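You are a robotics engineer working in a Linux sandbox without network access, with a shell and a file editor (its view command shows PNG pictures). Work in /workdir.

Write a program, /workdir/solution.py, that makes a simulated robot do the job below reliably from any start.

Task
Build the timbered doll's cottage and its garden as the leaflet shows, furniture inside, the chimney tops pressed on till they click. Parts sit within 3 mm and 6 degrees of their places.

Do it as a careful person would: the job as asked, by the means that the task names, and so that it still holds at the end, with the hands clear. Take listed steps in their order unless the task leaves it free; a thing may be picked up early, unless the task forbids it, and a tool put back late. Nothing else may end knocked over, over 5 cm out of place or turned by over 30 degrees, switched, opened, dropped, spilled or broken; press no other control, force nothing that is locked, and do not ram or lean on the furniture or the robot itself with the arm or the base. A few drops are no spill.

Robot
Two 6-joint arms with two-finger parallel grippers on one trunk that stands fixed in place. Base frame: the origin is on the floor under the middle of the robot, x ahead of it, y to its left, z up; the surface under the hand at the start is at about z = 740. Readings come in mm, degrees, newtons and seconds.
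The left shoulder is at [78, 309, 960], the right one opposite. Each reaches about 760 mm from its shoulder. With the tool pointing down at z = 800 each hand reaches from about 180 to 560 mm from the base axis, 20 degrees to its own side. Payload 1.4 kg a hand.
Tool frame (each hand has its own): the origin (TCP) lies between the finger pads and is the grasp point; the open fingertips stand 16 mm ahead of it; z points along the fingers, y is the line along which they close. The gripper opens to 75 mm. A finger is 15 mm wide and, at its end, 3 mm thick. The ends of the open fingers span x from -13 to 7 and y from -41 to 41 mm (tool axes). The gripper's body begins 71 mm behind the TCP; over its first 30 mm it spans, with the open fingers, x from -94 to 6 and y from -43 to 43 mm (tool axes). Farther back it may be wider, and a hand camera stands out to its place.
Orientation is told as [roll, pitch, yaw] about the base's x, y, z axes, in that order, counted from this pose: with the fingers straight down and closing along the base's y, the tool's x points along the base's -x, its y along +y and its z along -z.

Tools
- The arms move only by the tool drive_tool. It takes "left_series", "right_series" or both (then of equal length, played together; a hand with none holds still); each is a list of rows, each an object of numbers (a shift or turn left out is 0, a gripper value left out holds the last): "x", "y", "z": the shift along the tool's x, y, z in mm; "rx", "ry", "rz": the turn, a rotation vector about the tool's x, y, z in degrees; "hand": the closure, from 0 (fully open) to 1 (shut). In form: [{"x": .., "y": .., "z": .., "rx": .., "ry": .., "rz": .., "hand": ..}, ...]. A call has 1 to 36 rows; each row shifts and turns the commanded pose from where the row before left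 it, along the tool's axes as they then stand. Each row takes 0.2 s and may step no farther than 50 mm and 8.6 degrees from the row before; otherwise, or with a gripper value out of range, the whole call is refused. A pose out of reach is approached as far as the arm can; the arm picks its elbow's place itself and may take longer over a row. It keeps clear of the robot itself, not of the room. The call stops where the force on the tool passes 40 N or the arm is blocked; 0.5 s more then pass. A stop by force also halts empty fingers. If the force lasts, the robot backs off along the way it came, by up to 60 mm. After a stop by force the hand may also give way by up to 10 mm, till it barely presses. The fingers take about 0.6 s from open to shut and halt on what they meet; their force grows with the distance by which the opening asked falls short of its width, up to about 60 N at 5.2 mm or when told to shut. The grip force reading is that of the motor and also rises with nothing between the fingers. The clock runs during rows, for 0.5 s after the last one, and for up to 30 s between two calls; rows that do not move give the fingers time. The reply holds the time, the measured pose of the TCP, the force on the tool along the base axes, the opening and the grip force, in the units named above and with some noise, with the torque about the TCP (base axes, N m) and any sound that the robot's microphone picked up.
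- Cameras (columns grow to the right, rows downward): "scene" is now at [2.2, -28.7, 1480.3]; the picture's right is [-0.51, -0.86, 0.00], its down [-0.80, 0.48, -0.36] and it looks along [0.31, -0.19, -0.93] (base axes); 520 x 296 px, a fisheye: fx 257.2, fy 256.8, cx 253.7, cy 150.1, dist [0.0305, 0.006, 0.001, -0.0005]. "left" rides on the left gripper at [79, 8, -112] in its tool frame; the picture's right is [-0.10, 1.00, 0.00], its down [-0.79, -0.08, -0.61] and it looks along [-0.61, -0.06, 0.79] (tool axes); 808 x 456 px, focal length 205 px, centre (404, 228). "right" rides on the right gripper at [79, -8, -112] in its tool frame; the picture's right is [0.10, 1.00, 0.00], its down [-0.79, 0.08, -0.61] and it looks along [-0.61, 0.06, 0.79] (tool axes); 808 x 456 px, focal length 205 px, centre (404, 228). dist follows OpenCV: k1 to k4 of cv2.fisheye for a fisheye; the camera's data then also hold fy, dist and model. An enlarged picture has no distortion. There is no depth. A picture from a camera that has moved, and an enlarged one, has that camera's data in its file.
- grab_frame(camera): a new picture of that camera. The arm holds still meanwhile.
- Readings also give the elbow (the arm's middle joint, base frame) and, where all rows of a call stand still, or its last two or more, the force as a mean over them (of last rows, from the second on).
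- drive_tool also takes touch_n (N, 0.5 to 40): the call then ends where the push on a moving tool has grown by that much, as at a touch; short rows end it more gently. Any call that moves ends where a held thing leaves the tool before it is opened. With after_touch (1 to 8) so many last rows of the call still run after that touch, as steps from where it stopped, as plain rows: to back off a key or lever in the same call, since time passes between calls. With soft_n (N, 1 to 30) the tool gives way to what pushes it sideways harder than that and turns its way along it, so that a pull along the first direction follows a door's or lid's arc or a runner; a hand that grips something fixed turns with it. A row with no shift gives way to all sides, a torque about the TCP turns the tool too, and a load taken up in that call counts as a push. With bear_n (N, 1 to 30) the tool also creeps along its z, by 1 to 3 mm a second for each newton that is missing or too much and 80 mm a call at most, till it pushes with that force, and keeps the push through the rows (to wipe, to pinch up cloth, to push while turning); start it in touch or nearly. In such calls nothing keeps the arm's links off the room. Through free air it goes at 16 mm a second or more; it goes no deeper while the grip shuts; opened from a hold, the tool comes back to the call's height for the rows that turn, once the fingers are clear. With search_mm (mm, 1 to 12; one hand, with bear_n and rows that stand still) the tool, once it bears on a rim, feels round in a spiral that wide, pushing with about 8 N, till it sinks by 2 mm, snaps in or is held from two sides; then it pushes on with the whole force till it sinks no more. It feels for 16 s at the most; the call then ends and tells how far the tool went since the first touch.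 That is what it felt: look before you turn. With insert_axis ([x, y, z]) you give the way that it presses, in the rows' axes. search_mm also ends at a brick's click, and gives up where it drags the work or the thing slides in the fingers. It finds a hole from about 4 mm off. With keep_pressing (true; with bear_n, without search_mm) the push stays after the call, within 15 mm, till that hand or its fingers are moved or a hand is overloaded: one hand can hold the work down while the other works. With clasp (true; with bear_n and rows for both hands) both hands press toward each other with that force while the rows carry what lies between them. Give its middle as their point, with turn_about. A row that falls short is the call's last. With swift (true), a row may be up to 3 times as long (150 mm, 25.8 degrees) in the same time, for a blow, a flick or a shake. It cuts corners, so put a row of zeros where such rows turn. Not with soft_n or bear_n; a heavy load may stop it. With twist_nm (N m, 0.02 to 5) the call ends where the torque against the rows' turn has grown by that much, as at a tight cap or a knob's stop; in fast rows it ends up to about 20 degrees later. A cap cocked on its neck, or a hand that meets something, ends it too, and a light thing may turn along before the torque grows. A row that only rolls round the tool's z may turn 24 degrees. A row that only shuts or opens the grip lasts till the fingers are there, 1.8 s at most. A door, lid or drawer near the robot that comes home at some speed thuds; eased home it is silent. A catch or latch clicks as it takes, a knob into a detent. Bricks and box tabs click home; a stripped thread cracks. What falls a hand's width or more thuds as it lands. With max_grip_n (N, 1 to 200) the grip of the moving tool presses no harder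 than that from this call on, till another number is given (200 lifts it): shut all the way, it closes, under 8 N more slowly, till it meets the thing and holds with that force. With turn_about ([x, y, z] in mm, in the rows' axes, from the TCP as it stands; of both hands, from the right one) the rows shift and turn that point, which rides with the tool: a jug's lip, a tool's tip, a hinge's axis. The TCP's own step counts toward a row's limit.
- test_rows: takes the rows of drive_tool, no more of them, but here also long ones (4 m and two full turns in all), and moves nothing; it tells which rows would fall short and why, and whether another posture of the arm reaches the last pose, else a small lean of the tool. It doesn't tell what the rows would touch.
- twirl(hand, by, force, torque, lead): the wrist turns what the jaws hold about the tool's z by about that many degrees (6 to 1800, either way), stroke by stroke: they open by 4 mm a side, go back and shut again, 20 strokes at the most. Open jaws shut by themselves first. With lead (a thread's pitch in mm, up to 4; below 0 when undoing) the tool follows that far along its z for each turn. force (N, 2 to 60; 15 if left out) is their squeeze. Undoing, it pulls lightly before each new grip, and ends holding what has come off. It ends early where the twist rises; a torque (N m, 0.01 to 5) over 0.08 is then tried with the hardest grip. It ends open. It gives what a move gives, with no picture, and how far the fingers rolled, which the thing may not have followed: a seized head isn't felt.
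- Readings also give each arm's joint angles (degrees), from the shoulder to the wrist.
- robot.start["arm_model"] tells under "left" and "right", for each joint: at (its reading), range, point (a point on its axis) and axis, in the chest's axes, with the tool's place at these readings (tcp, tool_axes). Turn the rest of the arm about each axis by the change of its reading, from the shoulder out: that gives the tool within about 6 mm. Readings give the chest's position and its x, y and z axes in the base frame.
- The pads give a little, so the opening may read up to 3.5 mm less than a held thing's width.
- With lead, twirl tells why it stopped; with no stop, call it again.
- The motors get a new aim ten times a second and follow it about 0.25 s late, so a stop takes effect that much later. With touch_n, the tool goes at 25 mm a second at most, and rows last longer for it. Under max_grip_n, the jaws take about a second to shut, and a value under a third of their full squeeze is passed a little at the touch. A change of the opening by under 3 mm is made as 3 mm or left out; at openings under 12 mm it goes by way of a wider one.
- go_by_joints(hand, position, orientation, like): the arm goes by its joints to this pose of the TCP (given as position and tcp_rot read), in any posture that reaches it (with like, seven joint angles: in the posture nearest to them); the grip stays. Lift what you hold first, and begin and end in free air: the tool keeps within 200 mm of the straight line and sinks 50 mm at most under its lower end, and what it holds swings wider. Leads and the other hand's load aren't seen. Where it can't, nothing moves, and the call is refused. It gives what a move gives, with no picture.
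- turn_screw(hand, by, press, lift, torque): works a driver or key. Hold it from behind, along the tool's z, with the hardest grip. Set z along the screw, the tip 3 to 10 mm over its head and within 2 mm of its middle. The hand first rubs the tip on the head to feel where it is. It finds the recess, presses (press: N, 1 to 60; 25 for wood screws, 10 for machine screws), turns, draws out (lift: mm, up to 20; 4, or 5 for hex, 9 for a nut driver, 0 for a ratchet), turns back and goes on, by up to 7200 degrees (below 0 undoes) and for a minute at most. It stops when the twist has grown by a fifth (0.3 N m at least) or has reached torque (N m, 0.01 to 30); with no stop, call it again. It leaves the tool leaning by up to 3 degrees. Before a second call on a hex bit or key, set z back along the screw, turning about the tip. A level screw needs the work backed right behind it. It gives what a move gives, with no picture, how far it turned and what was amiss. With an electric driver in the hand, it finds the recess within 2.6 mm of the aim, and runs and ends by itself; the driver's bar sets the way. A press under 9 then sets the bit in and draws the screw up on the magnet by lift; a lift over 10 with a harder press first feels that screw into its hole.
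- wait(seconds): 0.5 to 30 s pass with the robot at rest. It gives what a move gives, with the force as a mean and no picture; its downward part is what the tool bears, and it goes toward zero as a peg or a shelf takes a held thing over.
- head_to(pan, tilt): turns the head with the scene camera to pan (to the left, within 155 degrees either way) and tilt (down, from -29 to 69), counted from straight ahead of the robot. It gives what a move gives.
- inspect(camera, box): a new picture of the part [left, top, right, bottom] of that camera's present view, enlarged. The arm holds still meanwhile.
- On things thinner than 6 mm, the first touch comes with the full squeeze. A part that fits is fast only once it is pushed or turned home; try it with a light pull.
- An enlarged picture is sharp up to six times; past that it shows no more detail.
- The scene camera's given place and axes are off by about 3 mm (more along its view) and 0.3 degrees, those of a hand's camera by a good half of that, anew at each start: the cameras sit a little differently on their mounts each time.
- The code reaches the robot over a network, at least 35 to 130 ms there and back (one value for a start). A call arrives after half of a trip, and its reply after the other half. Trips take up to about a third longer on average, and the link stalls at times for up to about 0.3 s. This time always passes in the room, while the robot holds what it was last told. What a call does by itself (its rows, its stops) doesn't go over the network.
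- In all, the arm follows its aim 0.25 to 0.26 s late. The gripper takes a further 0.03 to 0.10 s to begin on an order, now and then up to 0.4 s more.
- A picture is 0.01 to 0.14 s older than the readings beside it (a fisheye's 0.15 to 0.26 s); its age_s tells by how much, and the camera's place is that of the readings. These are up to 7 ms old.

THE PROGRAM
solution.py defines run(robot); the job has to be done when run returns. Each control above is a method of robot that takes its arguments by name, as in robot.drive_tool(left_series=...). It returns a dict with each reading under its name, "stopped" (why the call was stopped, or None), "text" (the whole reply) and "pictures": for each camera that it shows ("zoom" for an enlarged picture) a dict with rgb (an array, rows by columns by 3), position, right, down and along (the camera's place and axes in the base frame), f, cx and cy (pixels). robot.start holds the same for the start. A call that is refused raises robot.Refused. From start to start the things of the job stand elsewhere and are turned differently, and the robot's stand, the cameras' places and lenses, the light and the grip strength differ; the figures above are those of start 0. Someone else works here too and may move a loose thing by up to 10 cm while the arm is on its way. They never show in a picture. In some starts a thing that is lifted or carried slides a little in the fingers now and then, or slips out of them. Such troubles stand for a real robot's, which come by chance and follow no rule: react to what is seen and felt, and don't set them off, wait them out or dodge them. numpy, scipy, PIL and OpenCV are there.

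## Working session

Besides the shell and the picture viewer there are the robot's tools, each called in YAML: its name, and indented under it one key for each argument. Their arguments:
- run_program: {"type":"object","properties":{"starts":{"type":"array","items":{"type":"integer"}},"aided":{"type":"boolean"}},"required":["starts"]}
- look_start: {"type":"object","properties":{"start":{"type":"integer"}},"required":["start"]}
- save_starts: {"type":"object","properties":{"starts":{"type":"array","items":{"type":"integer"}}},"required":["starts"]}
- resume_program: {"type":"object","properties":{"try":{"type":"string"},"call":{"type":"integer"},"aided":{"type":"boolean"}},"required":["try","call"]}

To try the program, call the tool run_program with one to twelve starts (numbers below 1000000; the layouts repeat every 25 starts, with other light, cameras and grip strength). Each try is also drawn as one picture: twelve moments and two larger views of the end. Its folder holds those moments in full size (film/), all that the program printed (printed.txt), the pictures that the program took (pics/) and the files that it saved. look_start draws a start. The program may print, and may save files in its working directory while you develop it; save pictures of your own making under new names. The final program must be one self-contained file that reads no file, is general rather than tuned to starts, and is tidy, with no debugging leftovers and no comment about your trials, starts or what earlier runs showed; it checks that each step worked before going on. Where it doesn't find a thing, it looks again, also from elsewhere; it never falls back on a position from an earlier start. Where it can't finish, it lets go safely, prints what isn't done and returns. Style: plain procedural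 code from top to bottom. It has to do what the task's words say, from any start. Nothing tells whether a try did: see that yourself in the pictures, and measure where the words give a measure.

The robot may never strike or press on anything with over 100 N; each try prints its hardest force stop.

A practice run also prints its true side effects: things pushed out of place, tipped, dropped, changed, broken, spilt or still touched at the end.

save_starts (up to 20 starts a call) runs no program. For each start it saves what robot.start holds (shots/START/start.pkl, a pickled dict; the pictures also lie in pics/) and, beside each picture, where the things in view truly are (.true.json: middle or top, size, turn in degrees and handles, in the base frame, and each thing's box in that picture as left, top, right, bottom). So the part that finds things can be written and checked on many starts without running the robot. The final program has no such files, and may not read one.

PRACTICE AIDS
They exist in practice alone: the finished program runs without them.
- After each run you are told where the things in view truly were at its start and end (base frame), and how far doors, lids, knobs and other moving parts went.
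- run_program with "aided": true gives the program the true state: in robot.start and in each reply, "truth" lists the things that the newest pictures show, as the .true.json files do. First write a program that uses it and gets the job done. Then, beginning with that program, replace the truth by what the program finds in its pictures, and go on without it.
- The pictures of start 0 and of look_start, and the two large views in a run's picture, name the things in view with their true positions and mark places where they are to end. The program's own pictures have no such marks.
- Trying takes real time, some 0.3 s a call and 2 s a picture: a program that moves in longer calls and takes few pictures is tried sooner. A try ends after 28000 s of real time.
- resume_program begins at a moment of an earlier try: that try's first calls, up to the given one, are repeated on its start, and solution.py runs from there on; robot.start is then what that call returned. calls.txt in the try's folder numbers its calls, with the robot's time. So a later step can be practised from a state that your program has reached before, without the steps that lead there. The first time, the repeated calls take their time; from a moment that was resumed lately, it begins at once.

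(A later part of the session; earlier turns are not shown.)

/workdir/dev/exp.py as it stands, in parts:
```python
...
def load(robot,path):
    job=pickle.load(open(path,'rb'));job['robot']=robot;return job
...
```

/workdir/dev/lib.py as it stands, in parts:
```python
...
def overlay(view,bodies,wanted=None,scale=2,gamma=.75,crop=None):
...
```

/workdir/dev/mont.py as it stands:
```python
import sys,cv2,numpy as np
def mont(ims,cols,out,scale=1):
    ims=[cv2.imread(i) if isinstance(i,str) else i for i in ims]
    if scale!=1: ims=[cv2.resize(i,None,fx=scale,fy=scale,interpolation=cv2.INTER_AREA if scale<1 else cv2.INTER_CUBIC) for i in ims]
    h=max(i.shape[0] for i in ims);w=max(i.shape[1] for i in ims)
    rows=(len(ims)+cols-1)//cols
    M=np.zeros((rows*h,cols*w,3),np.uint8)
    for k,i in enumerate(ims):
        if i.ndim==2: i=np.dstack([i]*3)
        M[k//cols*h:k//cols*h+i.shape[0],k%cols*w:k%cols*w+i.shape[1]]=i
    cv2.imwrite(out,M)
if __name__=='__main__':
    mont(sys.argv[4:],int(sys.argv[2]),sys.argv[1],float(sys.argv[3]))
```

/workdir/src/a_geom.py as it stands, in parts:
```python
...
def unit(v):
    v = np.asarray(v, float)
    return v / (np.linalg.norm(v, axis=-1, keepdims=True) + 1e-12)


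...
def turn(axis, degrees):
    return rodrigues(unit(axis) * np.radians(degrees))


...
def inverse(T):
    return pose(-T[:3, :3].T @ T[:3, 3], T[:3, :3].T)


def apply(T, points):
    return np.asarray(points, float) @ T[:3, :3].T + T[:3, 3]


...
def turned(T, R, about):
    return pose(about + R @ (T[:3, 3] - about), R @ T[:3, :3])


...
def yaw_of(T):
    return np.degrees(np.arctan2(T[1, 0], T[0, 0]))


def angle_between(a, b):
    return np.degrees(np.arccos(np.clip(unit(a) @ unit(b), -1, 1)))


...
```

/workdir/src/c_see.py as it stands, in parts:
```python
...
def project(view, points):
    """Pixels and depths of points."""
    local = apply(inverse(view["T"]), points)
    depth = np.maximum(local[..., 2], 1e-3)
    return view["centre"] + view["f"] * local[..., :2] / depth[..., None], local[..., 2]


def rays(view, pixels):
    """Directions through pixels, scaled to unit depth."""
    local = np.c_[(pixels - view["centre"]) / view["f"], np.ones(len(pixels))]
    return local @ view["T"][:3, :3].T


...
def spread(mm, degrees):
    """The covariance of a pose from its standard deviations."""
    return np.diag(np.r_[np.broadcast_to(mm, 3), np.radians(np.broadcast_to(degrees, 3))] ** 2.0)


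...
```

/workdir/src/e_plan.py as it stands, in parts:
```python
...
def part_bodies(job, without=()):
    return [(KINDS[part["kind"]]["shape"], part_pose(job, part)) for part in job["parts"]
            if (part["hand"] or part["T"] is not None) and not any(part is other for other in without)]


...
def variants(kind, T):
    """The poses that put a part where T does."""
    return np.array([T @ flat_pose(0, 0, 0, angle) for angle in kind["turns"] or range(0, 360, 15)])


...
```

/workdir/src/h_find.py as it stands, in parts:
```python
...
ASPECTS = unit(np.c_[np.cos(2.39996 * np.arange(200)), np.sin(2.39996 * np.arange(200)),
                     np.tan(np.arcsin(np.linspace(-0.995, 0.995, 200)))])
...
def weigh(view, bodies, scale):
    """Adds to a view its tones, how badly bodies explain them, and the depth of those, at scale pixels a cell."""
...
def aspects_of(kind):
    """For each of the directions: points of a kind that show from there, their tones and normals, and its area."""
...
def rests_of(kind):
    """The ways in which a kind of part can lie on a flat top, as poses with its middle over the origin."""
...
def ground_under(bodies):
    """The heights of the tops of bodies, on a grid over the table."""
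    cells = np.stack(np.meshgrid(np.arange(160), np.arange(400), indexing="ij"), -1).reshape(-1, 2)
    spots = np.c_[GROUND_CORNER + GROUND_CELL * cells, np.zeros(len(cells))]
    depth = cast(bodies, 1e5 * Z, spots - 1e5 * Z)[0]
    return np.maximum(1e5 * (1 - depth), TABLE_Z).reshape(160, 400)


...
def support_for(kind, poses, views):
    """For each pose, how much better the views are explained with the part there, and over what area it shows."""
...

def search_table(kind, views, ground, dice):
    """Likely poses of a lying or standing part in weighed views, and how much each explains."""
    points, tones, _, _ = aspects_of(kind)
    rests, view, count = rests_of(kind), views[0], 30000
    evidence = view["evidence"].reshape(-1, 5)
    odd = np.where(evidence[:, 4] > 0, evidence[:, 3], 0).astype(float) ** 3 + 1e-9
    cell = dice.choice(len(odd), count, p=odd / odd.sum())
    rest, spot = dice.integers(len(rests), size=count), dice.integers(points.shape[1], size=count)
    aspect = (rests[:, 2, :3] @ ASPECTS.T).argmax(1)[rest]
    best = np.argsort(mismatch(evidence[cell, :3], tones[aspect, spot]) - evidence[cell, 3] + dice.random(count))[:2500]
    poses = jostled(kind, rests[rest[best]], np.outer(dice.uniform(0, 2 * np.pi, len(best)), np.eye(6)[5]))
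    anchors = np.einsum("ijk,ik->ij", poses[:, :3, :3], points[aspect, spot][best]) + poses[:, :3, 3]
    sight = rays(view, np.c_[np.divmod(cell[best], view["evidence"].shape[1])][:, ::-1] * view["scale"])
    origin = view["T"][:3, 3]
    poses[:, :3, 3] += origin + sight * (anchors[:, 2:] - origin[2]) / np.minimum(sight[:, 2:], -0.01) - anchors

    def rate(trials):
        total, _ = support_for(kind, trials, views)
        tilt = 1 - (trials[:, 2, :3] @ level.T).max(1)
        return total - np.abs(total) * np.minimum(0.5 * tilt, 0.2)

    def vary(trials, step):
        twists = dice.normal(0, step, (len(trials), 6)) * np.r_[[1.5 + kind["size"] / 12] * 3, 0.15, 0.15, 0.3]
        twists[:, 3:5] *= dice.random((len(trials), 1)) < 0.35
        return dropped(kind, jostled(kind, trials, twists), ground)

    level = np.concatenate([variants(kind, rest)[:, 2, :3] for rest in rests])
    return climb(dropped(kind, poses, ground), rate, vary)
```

View /workdir/v/a.png

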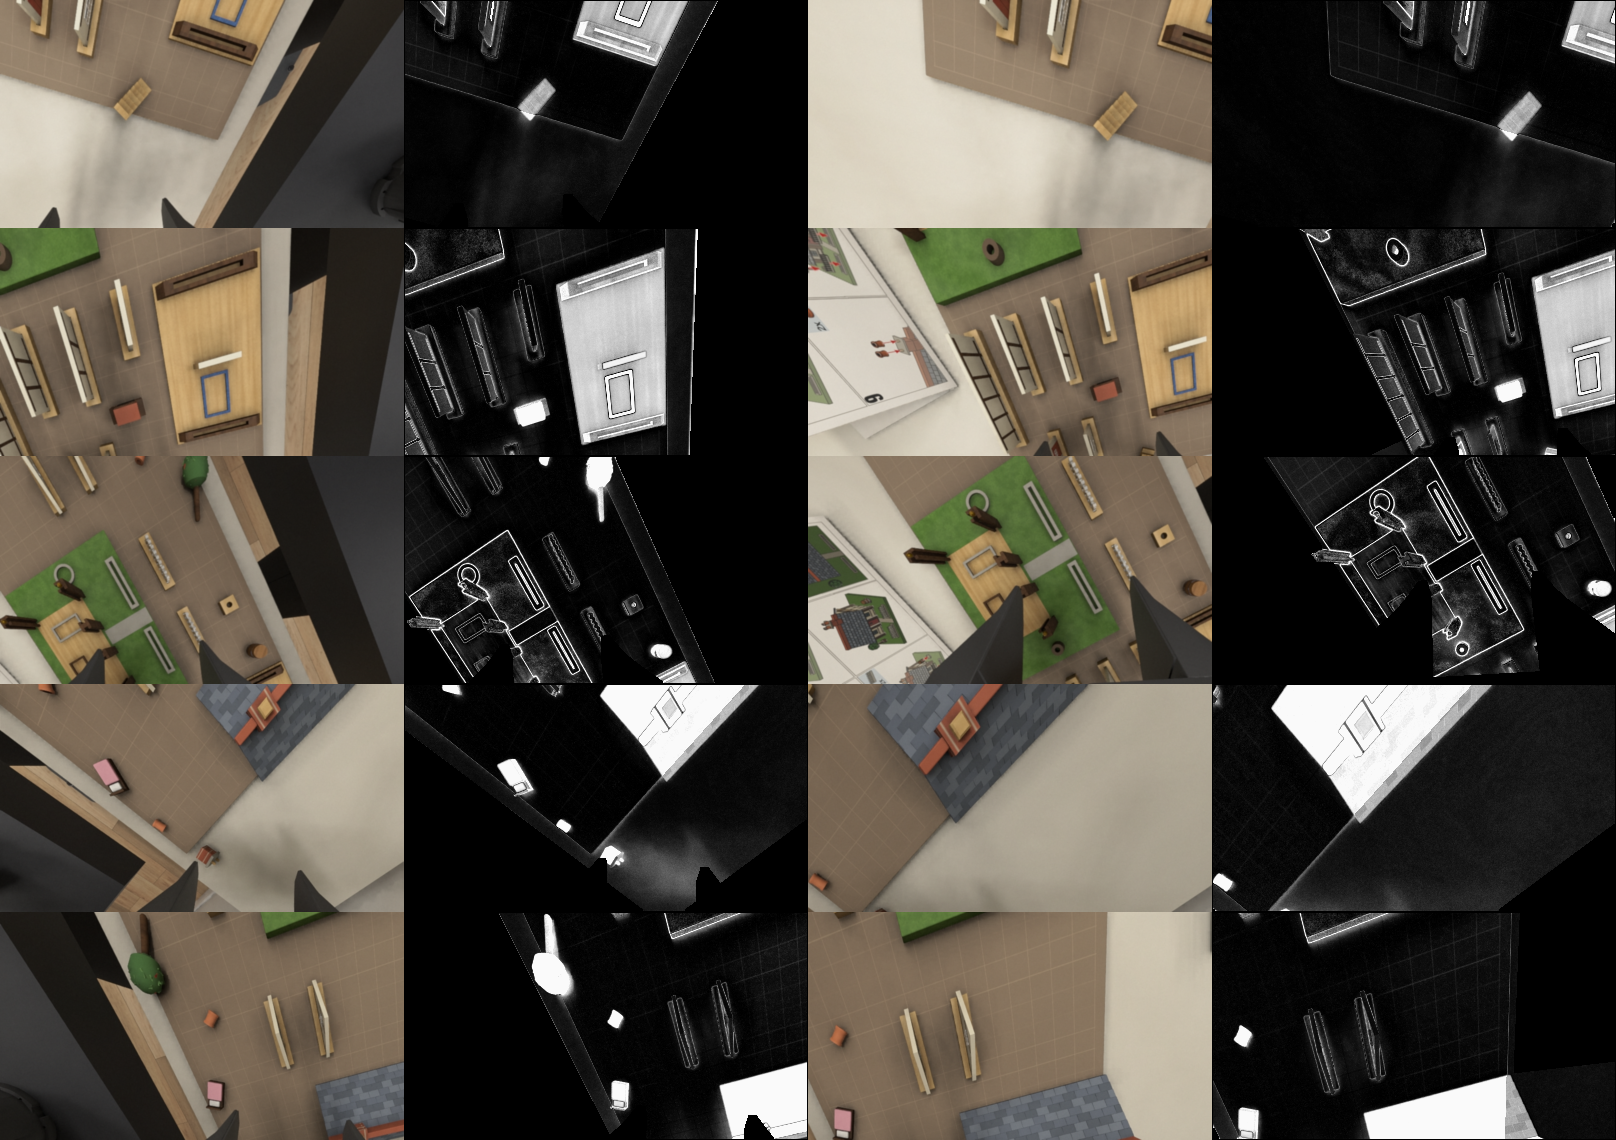

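```bash
cd /workdir && cat >> src/h_find.py <<'E'


def oddities(view):
    """The unexplained patches of a weighed view, largest first: their areas, cells and corners in space."""
    miss, depth = view["evidence"][..., 3], view["evidence"][..., 4]
    count, labels = cv2.connectedComponents(cv2.morphologyEx(np.uint8((miss > 1.1) & (depth > 0)), cv2.MORPH_OPEN, np.ones((3, 3))))
    patches = []
    for label in range(1, count):
        cells = labels == label
        points = view["T"][:3, 3] + rays(view, np.argwhere(cells)[:, ::-1] * view["scale"]) * depth[cells][:, None]
        area = ((depth[cells] * view["scale"] / view["f"]) ** 2).sum()
        if area > 45:
            patches.append({"area": area, "cells": cells, "points": points})
    return sorted(patches, key=lambda patch: -patch["area"])


def laid_flat(kind, T, ground):
    """T as the rest nearest to it, if it is near to one; and whether it is."""
    ups = np.concatenate([variants(kind, rest)[:, 2, :3] for rest in rests_of(kind)])
    up = ups[(ups @ T[2, :3]).argmax()]
    if not kind["turns"] and abs(up[2]) < 0.9:
        up = np.r_[unit(T[2, :2]) * np.hypot(*up[:2]), up[2]]
    slant = angle_between(T[:3, :3] @ up, Z)
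    flat = slant < 3.5
    T = turned(T, turn(np.cross(T[:3, :3] @ up, Z), slant * flat), apply(T, kind["middle"]))
    return T, flat


def fit_part(job, kind, views, T, cov, bodies, reaches=(8, 5, 3, 2)):
    return fit(views, bodies + [(kind["shape"], T)], [len(bodies)], T, cov, reaches=reaches)


def identify(job, view, patch, names, bodies, ground):
    """Which of the kinds named explains a patch of a weighed view best, and how it lies; None if none does well."""
    trials = []
    for name in names:
        areas = aspects_of(KINDS[name])[3]
        if np.median(areas) / 8 < patch["area"] < areas.max() * 4:
            poses, ratings = search_table(KINDS[name], [view], patch["cells"], ground, job["dice"])
            for k, T in enumerate(poses):
                if all(min(gap(T, same)[1] for same in variants(KINDS[name], better)) > 12 for better in poses[:k]):
                    trials.append((ratings[k], name, T))
    trials.sort(key=lambda trial: -trial[0])
    results = []
    for rating, name, T in trials[:5]:
        if rating > 0.7 * trials[0][0]:
            kind = KINDS[name]
            T, cov, found = fit_part(job, kind, [view], T, spread((3, 3, 0.7), (4, 4, 6)), bodies)
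            total, shown = support_for(kind, T[None], [view])
            whole = aspects_of(kind)[3][(ASPECTS @ apply(inverse(T), view["T"][:3, 3])).argmax()]
            print("      ", name, "%.0f %.0f q %.2f shown %.2f found %.2f" % (rating, total[0], total[0] / shown[0], shown[0] / whole, found), T[:3, 3], T[2, :3])
            if found > 0.45 and total[0] > 0.5 * shown[0] and shown[0] > 0.6 * whole:
                results.append((total[0] * (1 + found), name, T, cov))
    return max(results, key=lambda result: result[0])[1:] if results else None
E
python3 - <<'E'
p='/workdir/src/h_find.py';s=open(p).read()
s=s.replace('def search_table(kind, views, ground, dice):','def search_table(kind, views, cells, ground, dice):')
s=s.replace('''    odd = np.where(evidence[:, 4] > 0, evidence[:, 3], 0).astype(float) ** 3 + 1e-9
    cell = dice.choice(len(odd), count, p=odd / odd.sum())
''','''    cell = dice.choice(np.flatnonzero(cells), count)
''').replace("views[0], 30000","views[0], 8000").replace("[:2500]","[:2000]")
open(p,'w').write(s)
E
cat > dev/f5.py <<'E'
from lib import *
ims=[]
for s in map(int,sys.argv[2:]):
  V=pickle.load(open(f'/workdir/runs/021_start{s}/V.pkl','rb'));job=pickle.load(open(f'/workdir/runs/021_start{s}/job.pkl','rb'))
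  t0=time.time();bad=0
  for v in V:
    v['image']=v['image'].astype(np.float32);failed=[]
    while True:
        names=sorted({p['kind'] for p in job['parts'] if p['T'] is None})
        if not names: break
        B=FIXED+part_bodies(job);w=weigh(v,B+v['arms'],2);ground=ground_under(B);hit=None
        for pa in oddities(w):
            c=pa['points'].mean(0)
            if any(np.linalg.norm(c-f)<5 for f in failed): continue
            if sys.argv[1]=='v': print('  patch %.0f'%pa['area'],c)
            hit=identify(job,w,pa,names,B+v['arms'],ground)
            if hit: break
            failed.append(c);bad+=1
        if not hit: break
        name,T,cov=hit;p=[p for p in job['parts'] if p['kind']==name and p['T'] is None][0];p['T']=T
        print(s,name,T[:3,3],T[2,:3],'%.0f'%yaw_of(T))
        c=apply(T,KINDS[name]['middle']);sc=200/KINDS[name]['size']/(v['f']/project(v,c)[1])*.75
        ims.append(overlay(v,B+v['arms']+[(KINDS[name]['shape'],T)],[len(B+v['arms'])],scale=sc,crop=(c,100)))
  print(s,'missing',names,'failed patches',bad,'time %.1f'%(time.time()-t0))
mont(ims,9,'/workdir/v/a.png')
E
python3 dev/f5.py v 8
```

```text
  patch 5554 [-207.95  289.76    0.  ]
       loft 5659 4323 q 1.20 shown 0.26 found 0.92 [-201.95  234.3     1.18] [ 0.01 -0.01  1.  ]
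       loft 5178 4859 q 1.38 shown 0.26 found 0.94 [-202.3   233.99    0.55] [-0.01  0.02  1.  ]
       loft 4319 2120 q 0.72 shown 0.23 found 0.16 [-205.43  231.99   29.39] [-0.12 -0.22 -0.97]
       loft 4310 4147 q 1.27 shown 0.25 found 0.18 [-188.07  233.56   27.96] [ 0.   -0.22 -0.98]
  patch 1067 [-134.13  375.09   -1.05]
       loft 5652 4717 q 1.31 shown 0.26 found 0.91 [-202.37  233.97    0.1 ] [-0.   -0.01  1.  ]
       loft 4029 2849 q 0.83 shown 0.26 found 0.92 [-195.18  241.49   32.98] [-0.23 -0.05 -0.97]
  patch 75 [-20.5  325.46  18.51]
       pot 4 4 q 1.21 shown 0.02 found 0.00 [-24.   328.81  72.51] [ 0.02  0.01 -1.  ]
       barrel 3 3 q 0.60 shown 0.01 found 0.00 [-25.16 319.14  83.32] [ 0.22 -0.2  -0.95]
       barrel 3 3 q 0.57 shown 0.01 found 0.00 [-13.15 313.2   66.84] [-0.99 -0.01  0.1 ]
  patch 2065 [-176.77  295.47   -0.  ]
       loft 1913 1162 q 0.70 shown 0.13 found 0.12 [-226.63  258.86   -0.01] [-0.01  0.    1.  ]
       loft 1909 1732 q 1.21 shown 0.10 found 0.05 [-187.54  231.78   28.21] [ 0.02 -0.23 -0.97]
       loft 1785 1436 q 0.87 shown 0.12 found 0.09 [-215.04  249.52   28.25] [ 0.04 -0.23 -0.97]
       loft 1650 1674 q 1.11 shown 0.11 found 0.48 [-233.17  264.48   -0.01] [-0.01 -0.06  1.  ]
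       loft 1635 1060 q 0.77 shown 0.10 found 0.08 [-199.33  263.05    0.  ] [-0.  0.  1.]
  patch 1075 [-134.04  375.07   -1.08]
       loft 1728 1426 q 0.87 shown 0.12 found 0.09 [-213.34  254.88   39.69] [ 0.11 -0.4  -0.91]
       loft 1493 1191 q 1.05 shown 0.08 found 0.51 [-231.15  265.     28.24] [-0.01 -0.13 -0.99]
       loft 1490 1472 q 1.39 shown 0.07 found 0.09 [-197.67  230.75   27.68] [ 0.05 -0.22 -0.97]
       loft 1426 837 q 0.98 shown 0.06 found 0.06 [-210.8   270.14   29.07] [-0.03 -0.09 -1.  ]
       loft 1412 1215 q 1.13 shown 0.09 found 0.10 [-195.87  239.1    28.36] [ 0.12 -0.24 -0.96]
  patch 84 [-20.5  325.47  19.99]
       pot 2 2 q 1.30 shown 0.01 found 0.00 [-16.4  322.08  63.5 ] [-0.14  0.99  0.05]
       barrel 2 2 q 0.37 shown 0.01 found 0.00 [-14.8  324.05  68.13] [-0.97 -0.12 -0.22]
  patch 17802 [-204.91  224.54    0.  ]
       loft 21143 20813 q 1.43 shown 1.00 found 0.69 [-202.3   235.19   -0.1 ] [-0.01 -0.    1.  ]
8 loft [-202.3   235.19   -0.1 ] [-0.01 -0.    1.  ] -180
  patch 916 [-103.73  262.67   -0.  ]
       fireplace 1043 974 q 1.52 shown 1.00 found 0.73 [-105.01  259.17    1.4 ] [-0.01 -0.    1.  ]
       chimney 893 547 q 0.59 shown 1.00 found 0.16 [-110.67  263.17   26.31] [-0.56  0.04 -0.83]
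       chimney 880 719 q 0.92 shown 1.00 found 0.11 [-113.81  262.19   28.49] [-0.04 -0.78 -0.63]
       chimney 880 832 q 0.88 shown 1.00 found 0.07 [-97.01 262.31  25.99] [-0.67 -0.06 -0.74]
       chimney 875 828 q 1.06 shown 1.00 found 0.06 [-95.18 260.16  29.02] [ 0.07 -0.76 -0.65]
8 fireplace [-105.01  259.17    1.4 ] [-0.01 -0.    1.  ] -178
  patch 686 [-203.24  267.66    4.91]
  patch 725 [-202.98  267.14    4.91]
       tree 7 7 q 0.32 shown 0.02 found 0.00 [-229.27  309.67   14.03] [-0.93 -0.15  0.33]
       barrel 6 6 q 0.60 shown 0.02 found 0.00 [-245.85  277.74   22.12] [-0.99  0.15 -0.01]
  patch 199 [-20.41 315.51  22.91]
       chimney 140 105 q 0.74 shown 0.15 found 0.32 [-36.37 311.98  66.79] [ 1.   -0.    0.06]
       chimney 122 113 q 0.83 shown 0.15 found 0.16 [-25.64 309.27  57.6 ] [-0.01  0.    1.  ]
       chimney 120 101 q 0.78 shown 0.18 found 0.24 [-37.77 308.86  65.72] [0.13 0.96 0.24]
       chimney 119 56 q 0.48 shown 0.14 found 0.14 [-27.76 310.71  59.91] [-0.02 -0.25  0.97]
       chimney 115 51 q 0.44 shown 0.14 found 0.33 [-37.47 312.7   66.22] [-0.07  0.98  0.16]
  patch 178 [-141.84  362.48    0.  ]
       stair 333 253 q 0.93 shown 0.30 found 0.77 [-150.39  370.99    0.67] [-0.01  0.03  1.  ]
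       stair 328 305 q 1.27 shown 0.17 found 0.92 [-152.77  360.81   15.89] [-0.93  0.27 -0.25]
       stair 317 318 q 1.54 shown 0.13 found 0.16 [-125.    366.22   11.9 ] [-0.99  0.08 -0.11]
       stair 313 280 q 1.39 shown 0.13 found 0.19 [-138.69  367.15   20.61] [ 0.02  0.78 -0.63]
       stair 311 154 q 0.54 shown 0.18 found 0.29 [-156.21  366.4     9.01] [ 1.   -0.    0.03]
  patch 68 [ 31.54 242.14  16.21]
  patch 56 [ 31.54 176.46  16.74]
  patch 48 [ 31.55 218.41  16.46]
  patch 46 [ 31.55 192.52  16.77]
  patch 1777 [-251.33 -121.9    -3.15]
       tree 1830 1761 q 1.86 shown 0.90 found 0.38 [-223.92  -72.67   21.86] [-0.96  0.24 -0.1 ]
       tree 1804 1749 q 1.84 shown 0.84 found 0.63 [-228.91  -72.68    2.52] [-0.96  0.1   0.25]
       tree 1534 1211 q 1.50 shown 0.75 found 0.36 [-296.74 -132.3    25.47] [ 0.88 -0.43 -0.23]
       tree 1533 1412 q 1.81 shown 0.69 found 0.36 [-239.86 -172.56   29.08] [ 0.87 -0.43 -0.26]
       tree 1529 1369 q 1.78 shown 0.81 found 0.30 [-276.48 -163.3     1.12] [-0.96 -0.09  0.25]
8 tree [-228.91  -72.68    2.52] [-0.96  0.1   0.25] -88
  patch 544 [-227.91  127.04   -0.  ]
       barrel 843 752 q 1.54 shown 1.00 found 0.80 [-219.86  121.84   26.04] [ 0.07 -0.02 -1.  ]
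       barrel 798 670 q 1.32 shown 1.09 found 0.89 [-221.2   122.33   -0.03] [ 0.01 -0.    1.  ]
8 barrel [-219.86  121.84   26.04] [ 0.07 -0.02 -1.  ] 160
  patch 141 [-236.19 -115.98    2.19]
       chimney 7 2 q 0.28 shown 0.01 found 0.14 [-266.9  -125.84   58.04] [-0.47  0.02 -0.88]
  patch 129 [-198.   -175.95    0.  ]
       pot 170 162 q 1.78 shown 0.45 found 0.70 [-194.76 -171.36    5.92] [0.14 0.99 0.08]
       pot 150 135 q 1.34 shown 0.56 found 0.21 [-197.26 -170.92   16.11] [-0.11  0.3  -0.95]
       pot 149 117 q 1.42 shown 0.41 found 0.46 [-195.16 -172.15    5.97] [-0.33  0.94  0.07]
       pot 144 123 q 1.06 shown 0.60 found 0.35 [-192.72 -173.5    16.11] [ 0.01 -0.35 -0.93]
       chimney 120 39 q 0.32 shown 0.13 found 0.53 [-190.07 -174.88   14.88] [-0.05  0.99  0.1 ]
  patch 53 [-42.53 -10.31  14.01]
  patch 229 [-99.91 -53.84  13.5 ]
  patch 121 [-30.69 100.01  15.37]
  patch 46 [-71.87 156.     5.99]
  patch 10888 [ -50.07 -354.63   -1.09]
       roof 14711 14352 q 2.02 shown 0.40 found 0.75 [ -17.21 -342.04   -2.96] [-0.09 -0.    1.  ]
       roof 13545 10914 q 1.74 shown 0.35 found 0.66 [ -17.12 -341.44    2.26] [ 0.1  -0.01  0.99]
       roof 11214 10490 q 1.47 shown 0.39 found 0.13 [ -35.12 -309.38   13.94] [0.1  0.11 0.99]
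  patch 1119 [-234.87 -255.62   -0.  ]
       cot 1402 1327 q 1.58 shown 1.00 found 0.72 [-233.53 -259.26    0.41] [0.01 0.04 1.  ]
8 cot [-233.53 -259.26    0.41] [0.01 0.04 1.  ] 155
  patch 900 [-233.41 -415.67   -9.  ]
       chimney 965 917 q 1.09 shown 0.96 found 0.73 [-233.49 -401.4     0.58] [-0.02  0.94  0.33]
       chimney 913 767 q 0.87 shown 0.95 found 0.20 [-234.96 -405.31    1.34] [0.09 0.87 0.48]
       chimney 745 708 q 1.02 shown 0.94 found 0.45 [-235.78 -401.08    3.1 ] [-0.23  0.93  0.29]
8 chimney [-233.49 -401.4     0.58] [-0.02  0.94  0.33] 13
  patch 257 [-245.26 -332.56    0.  ]
       pot 372 368 q 2.01 shown 1.08 found 0.47 [-241.74 -340.51    5.93] [-0.15  0.99  0.03]
       pot 359 340 q 1.83 shown 1.00 found 0.42 [-243.43 -325.62    5.92] [-0.16  0.99  0.  ]
8 pot [-241.74 -340.51    5.93] [-0.15  0.99  0.03] -174
  patch 166 [-205.35 -174.2    -0.  ]
       pot 155 140 q 2.01 shown 0.42 found 0.39 [-193.54 -170.57    7.08] [-0.22  0.97 -0.06]
       pot 148 117 q 1.30 shown 0.47 found 0.42 [-206.54 -178.58    6.93] [-0.32  0.94 -0.06]
  patch 12129 [ -46.35 -354.2    -1.18]
       roof 15060 14977 q 1.94 shown 0.44 found 0.69 [ -16.76 -343.37   -5.46] [-0.09 -0.    1.  ]
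       roof 14455 13977 q 1.86 shown 0.42 found 0.33 [ -10.14 -342.84   -0.45] [ 0.09 -0.06  0.99]
       roof 13048 9832 q 1.30 shown 0.43 found 0.33 [ -38.98 -316.46    1.19] [ 0.08 -0.13  0.99]
       roof 12029 10691 q 1.46 shown 0.44 found 0.21 [ -40.03 -321.18   70.21] [ 0.01 -0.1  -1.  ]
  patch 10061 [ -34.12 -331.24   -0.21]
       roof 18691 17610 q 2.09 shown 0.51 found 0.73 [ -17.15 -344.26   -5.5 ] [0.11 0.   0.99]
       roof 17145 15427 q 2.12 shown 0.43 found 0.76 [ -18.15 -344.16   -2.06] [-0.08 -0.02  1.  ]
  patch 282 [-202.43 -176.22   -0.  ]
       pot 383 343 q 1.91 shown 1.00 found 0.51 [-194.92 -172.01    6.  ] [-0.31  0.95  0.01]
       pot 373 345 q 2.03 shown 0.93 found 0.68 [-206.43 -181.93    6.74] [-0.13  0.99 -0.06]
       pot 371 370 q 2.13 shown 1.00 found 0.31 [-205.7  -182.32    9.23] [ 0.01  0.98 -0.22]
8 pot [-206.43 -181.93    6.74] [-0.13  0.99 -0.06] 131
  patch 244 [-240.73 -130.28    0.82]
  patch 86 [-236.68  -98.7     1.06]
  patch 10812 [   9.77 -320.66   -1.38]
       roof 19870 16641 q 2.20 shown 0.46 found 0.88 [ -16.73 -344.68   -3.57] [ 0.08 -0.01  1.  ]
       roof 18844 17437 q 2.06 shown 0.51 found 0.97 [ -17.18 -344.44   -2.71] [-0.08  0.    1.  ]
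  patch 71 [-101.36 -125.12    3.26]
  patch 71 [-225.45 -244.35   10.48]
  patch 56 [ -78.92 -125.31    0.94]
8 missing ['roof', 'stair'] failed patches 30 time 37.1
```

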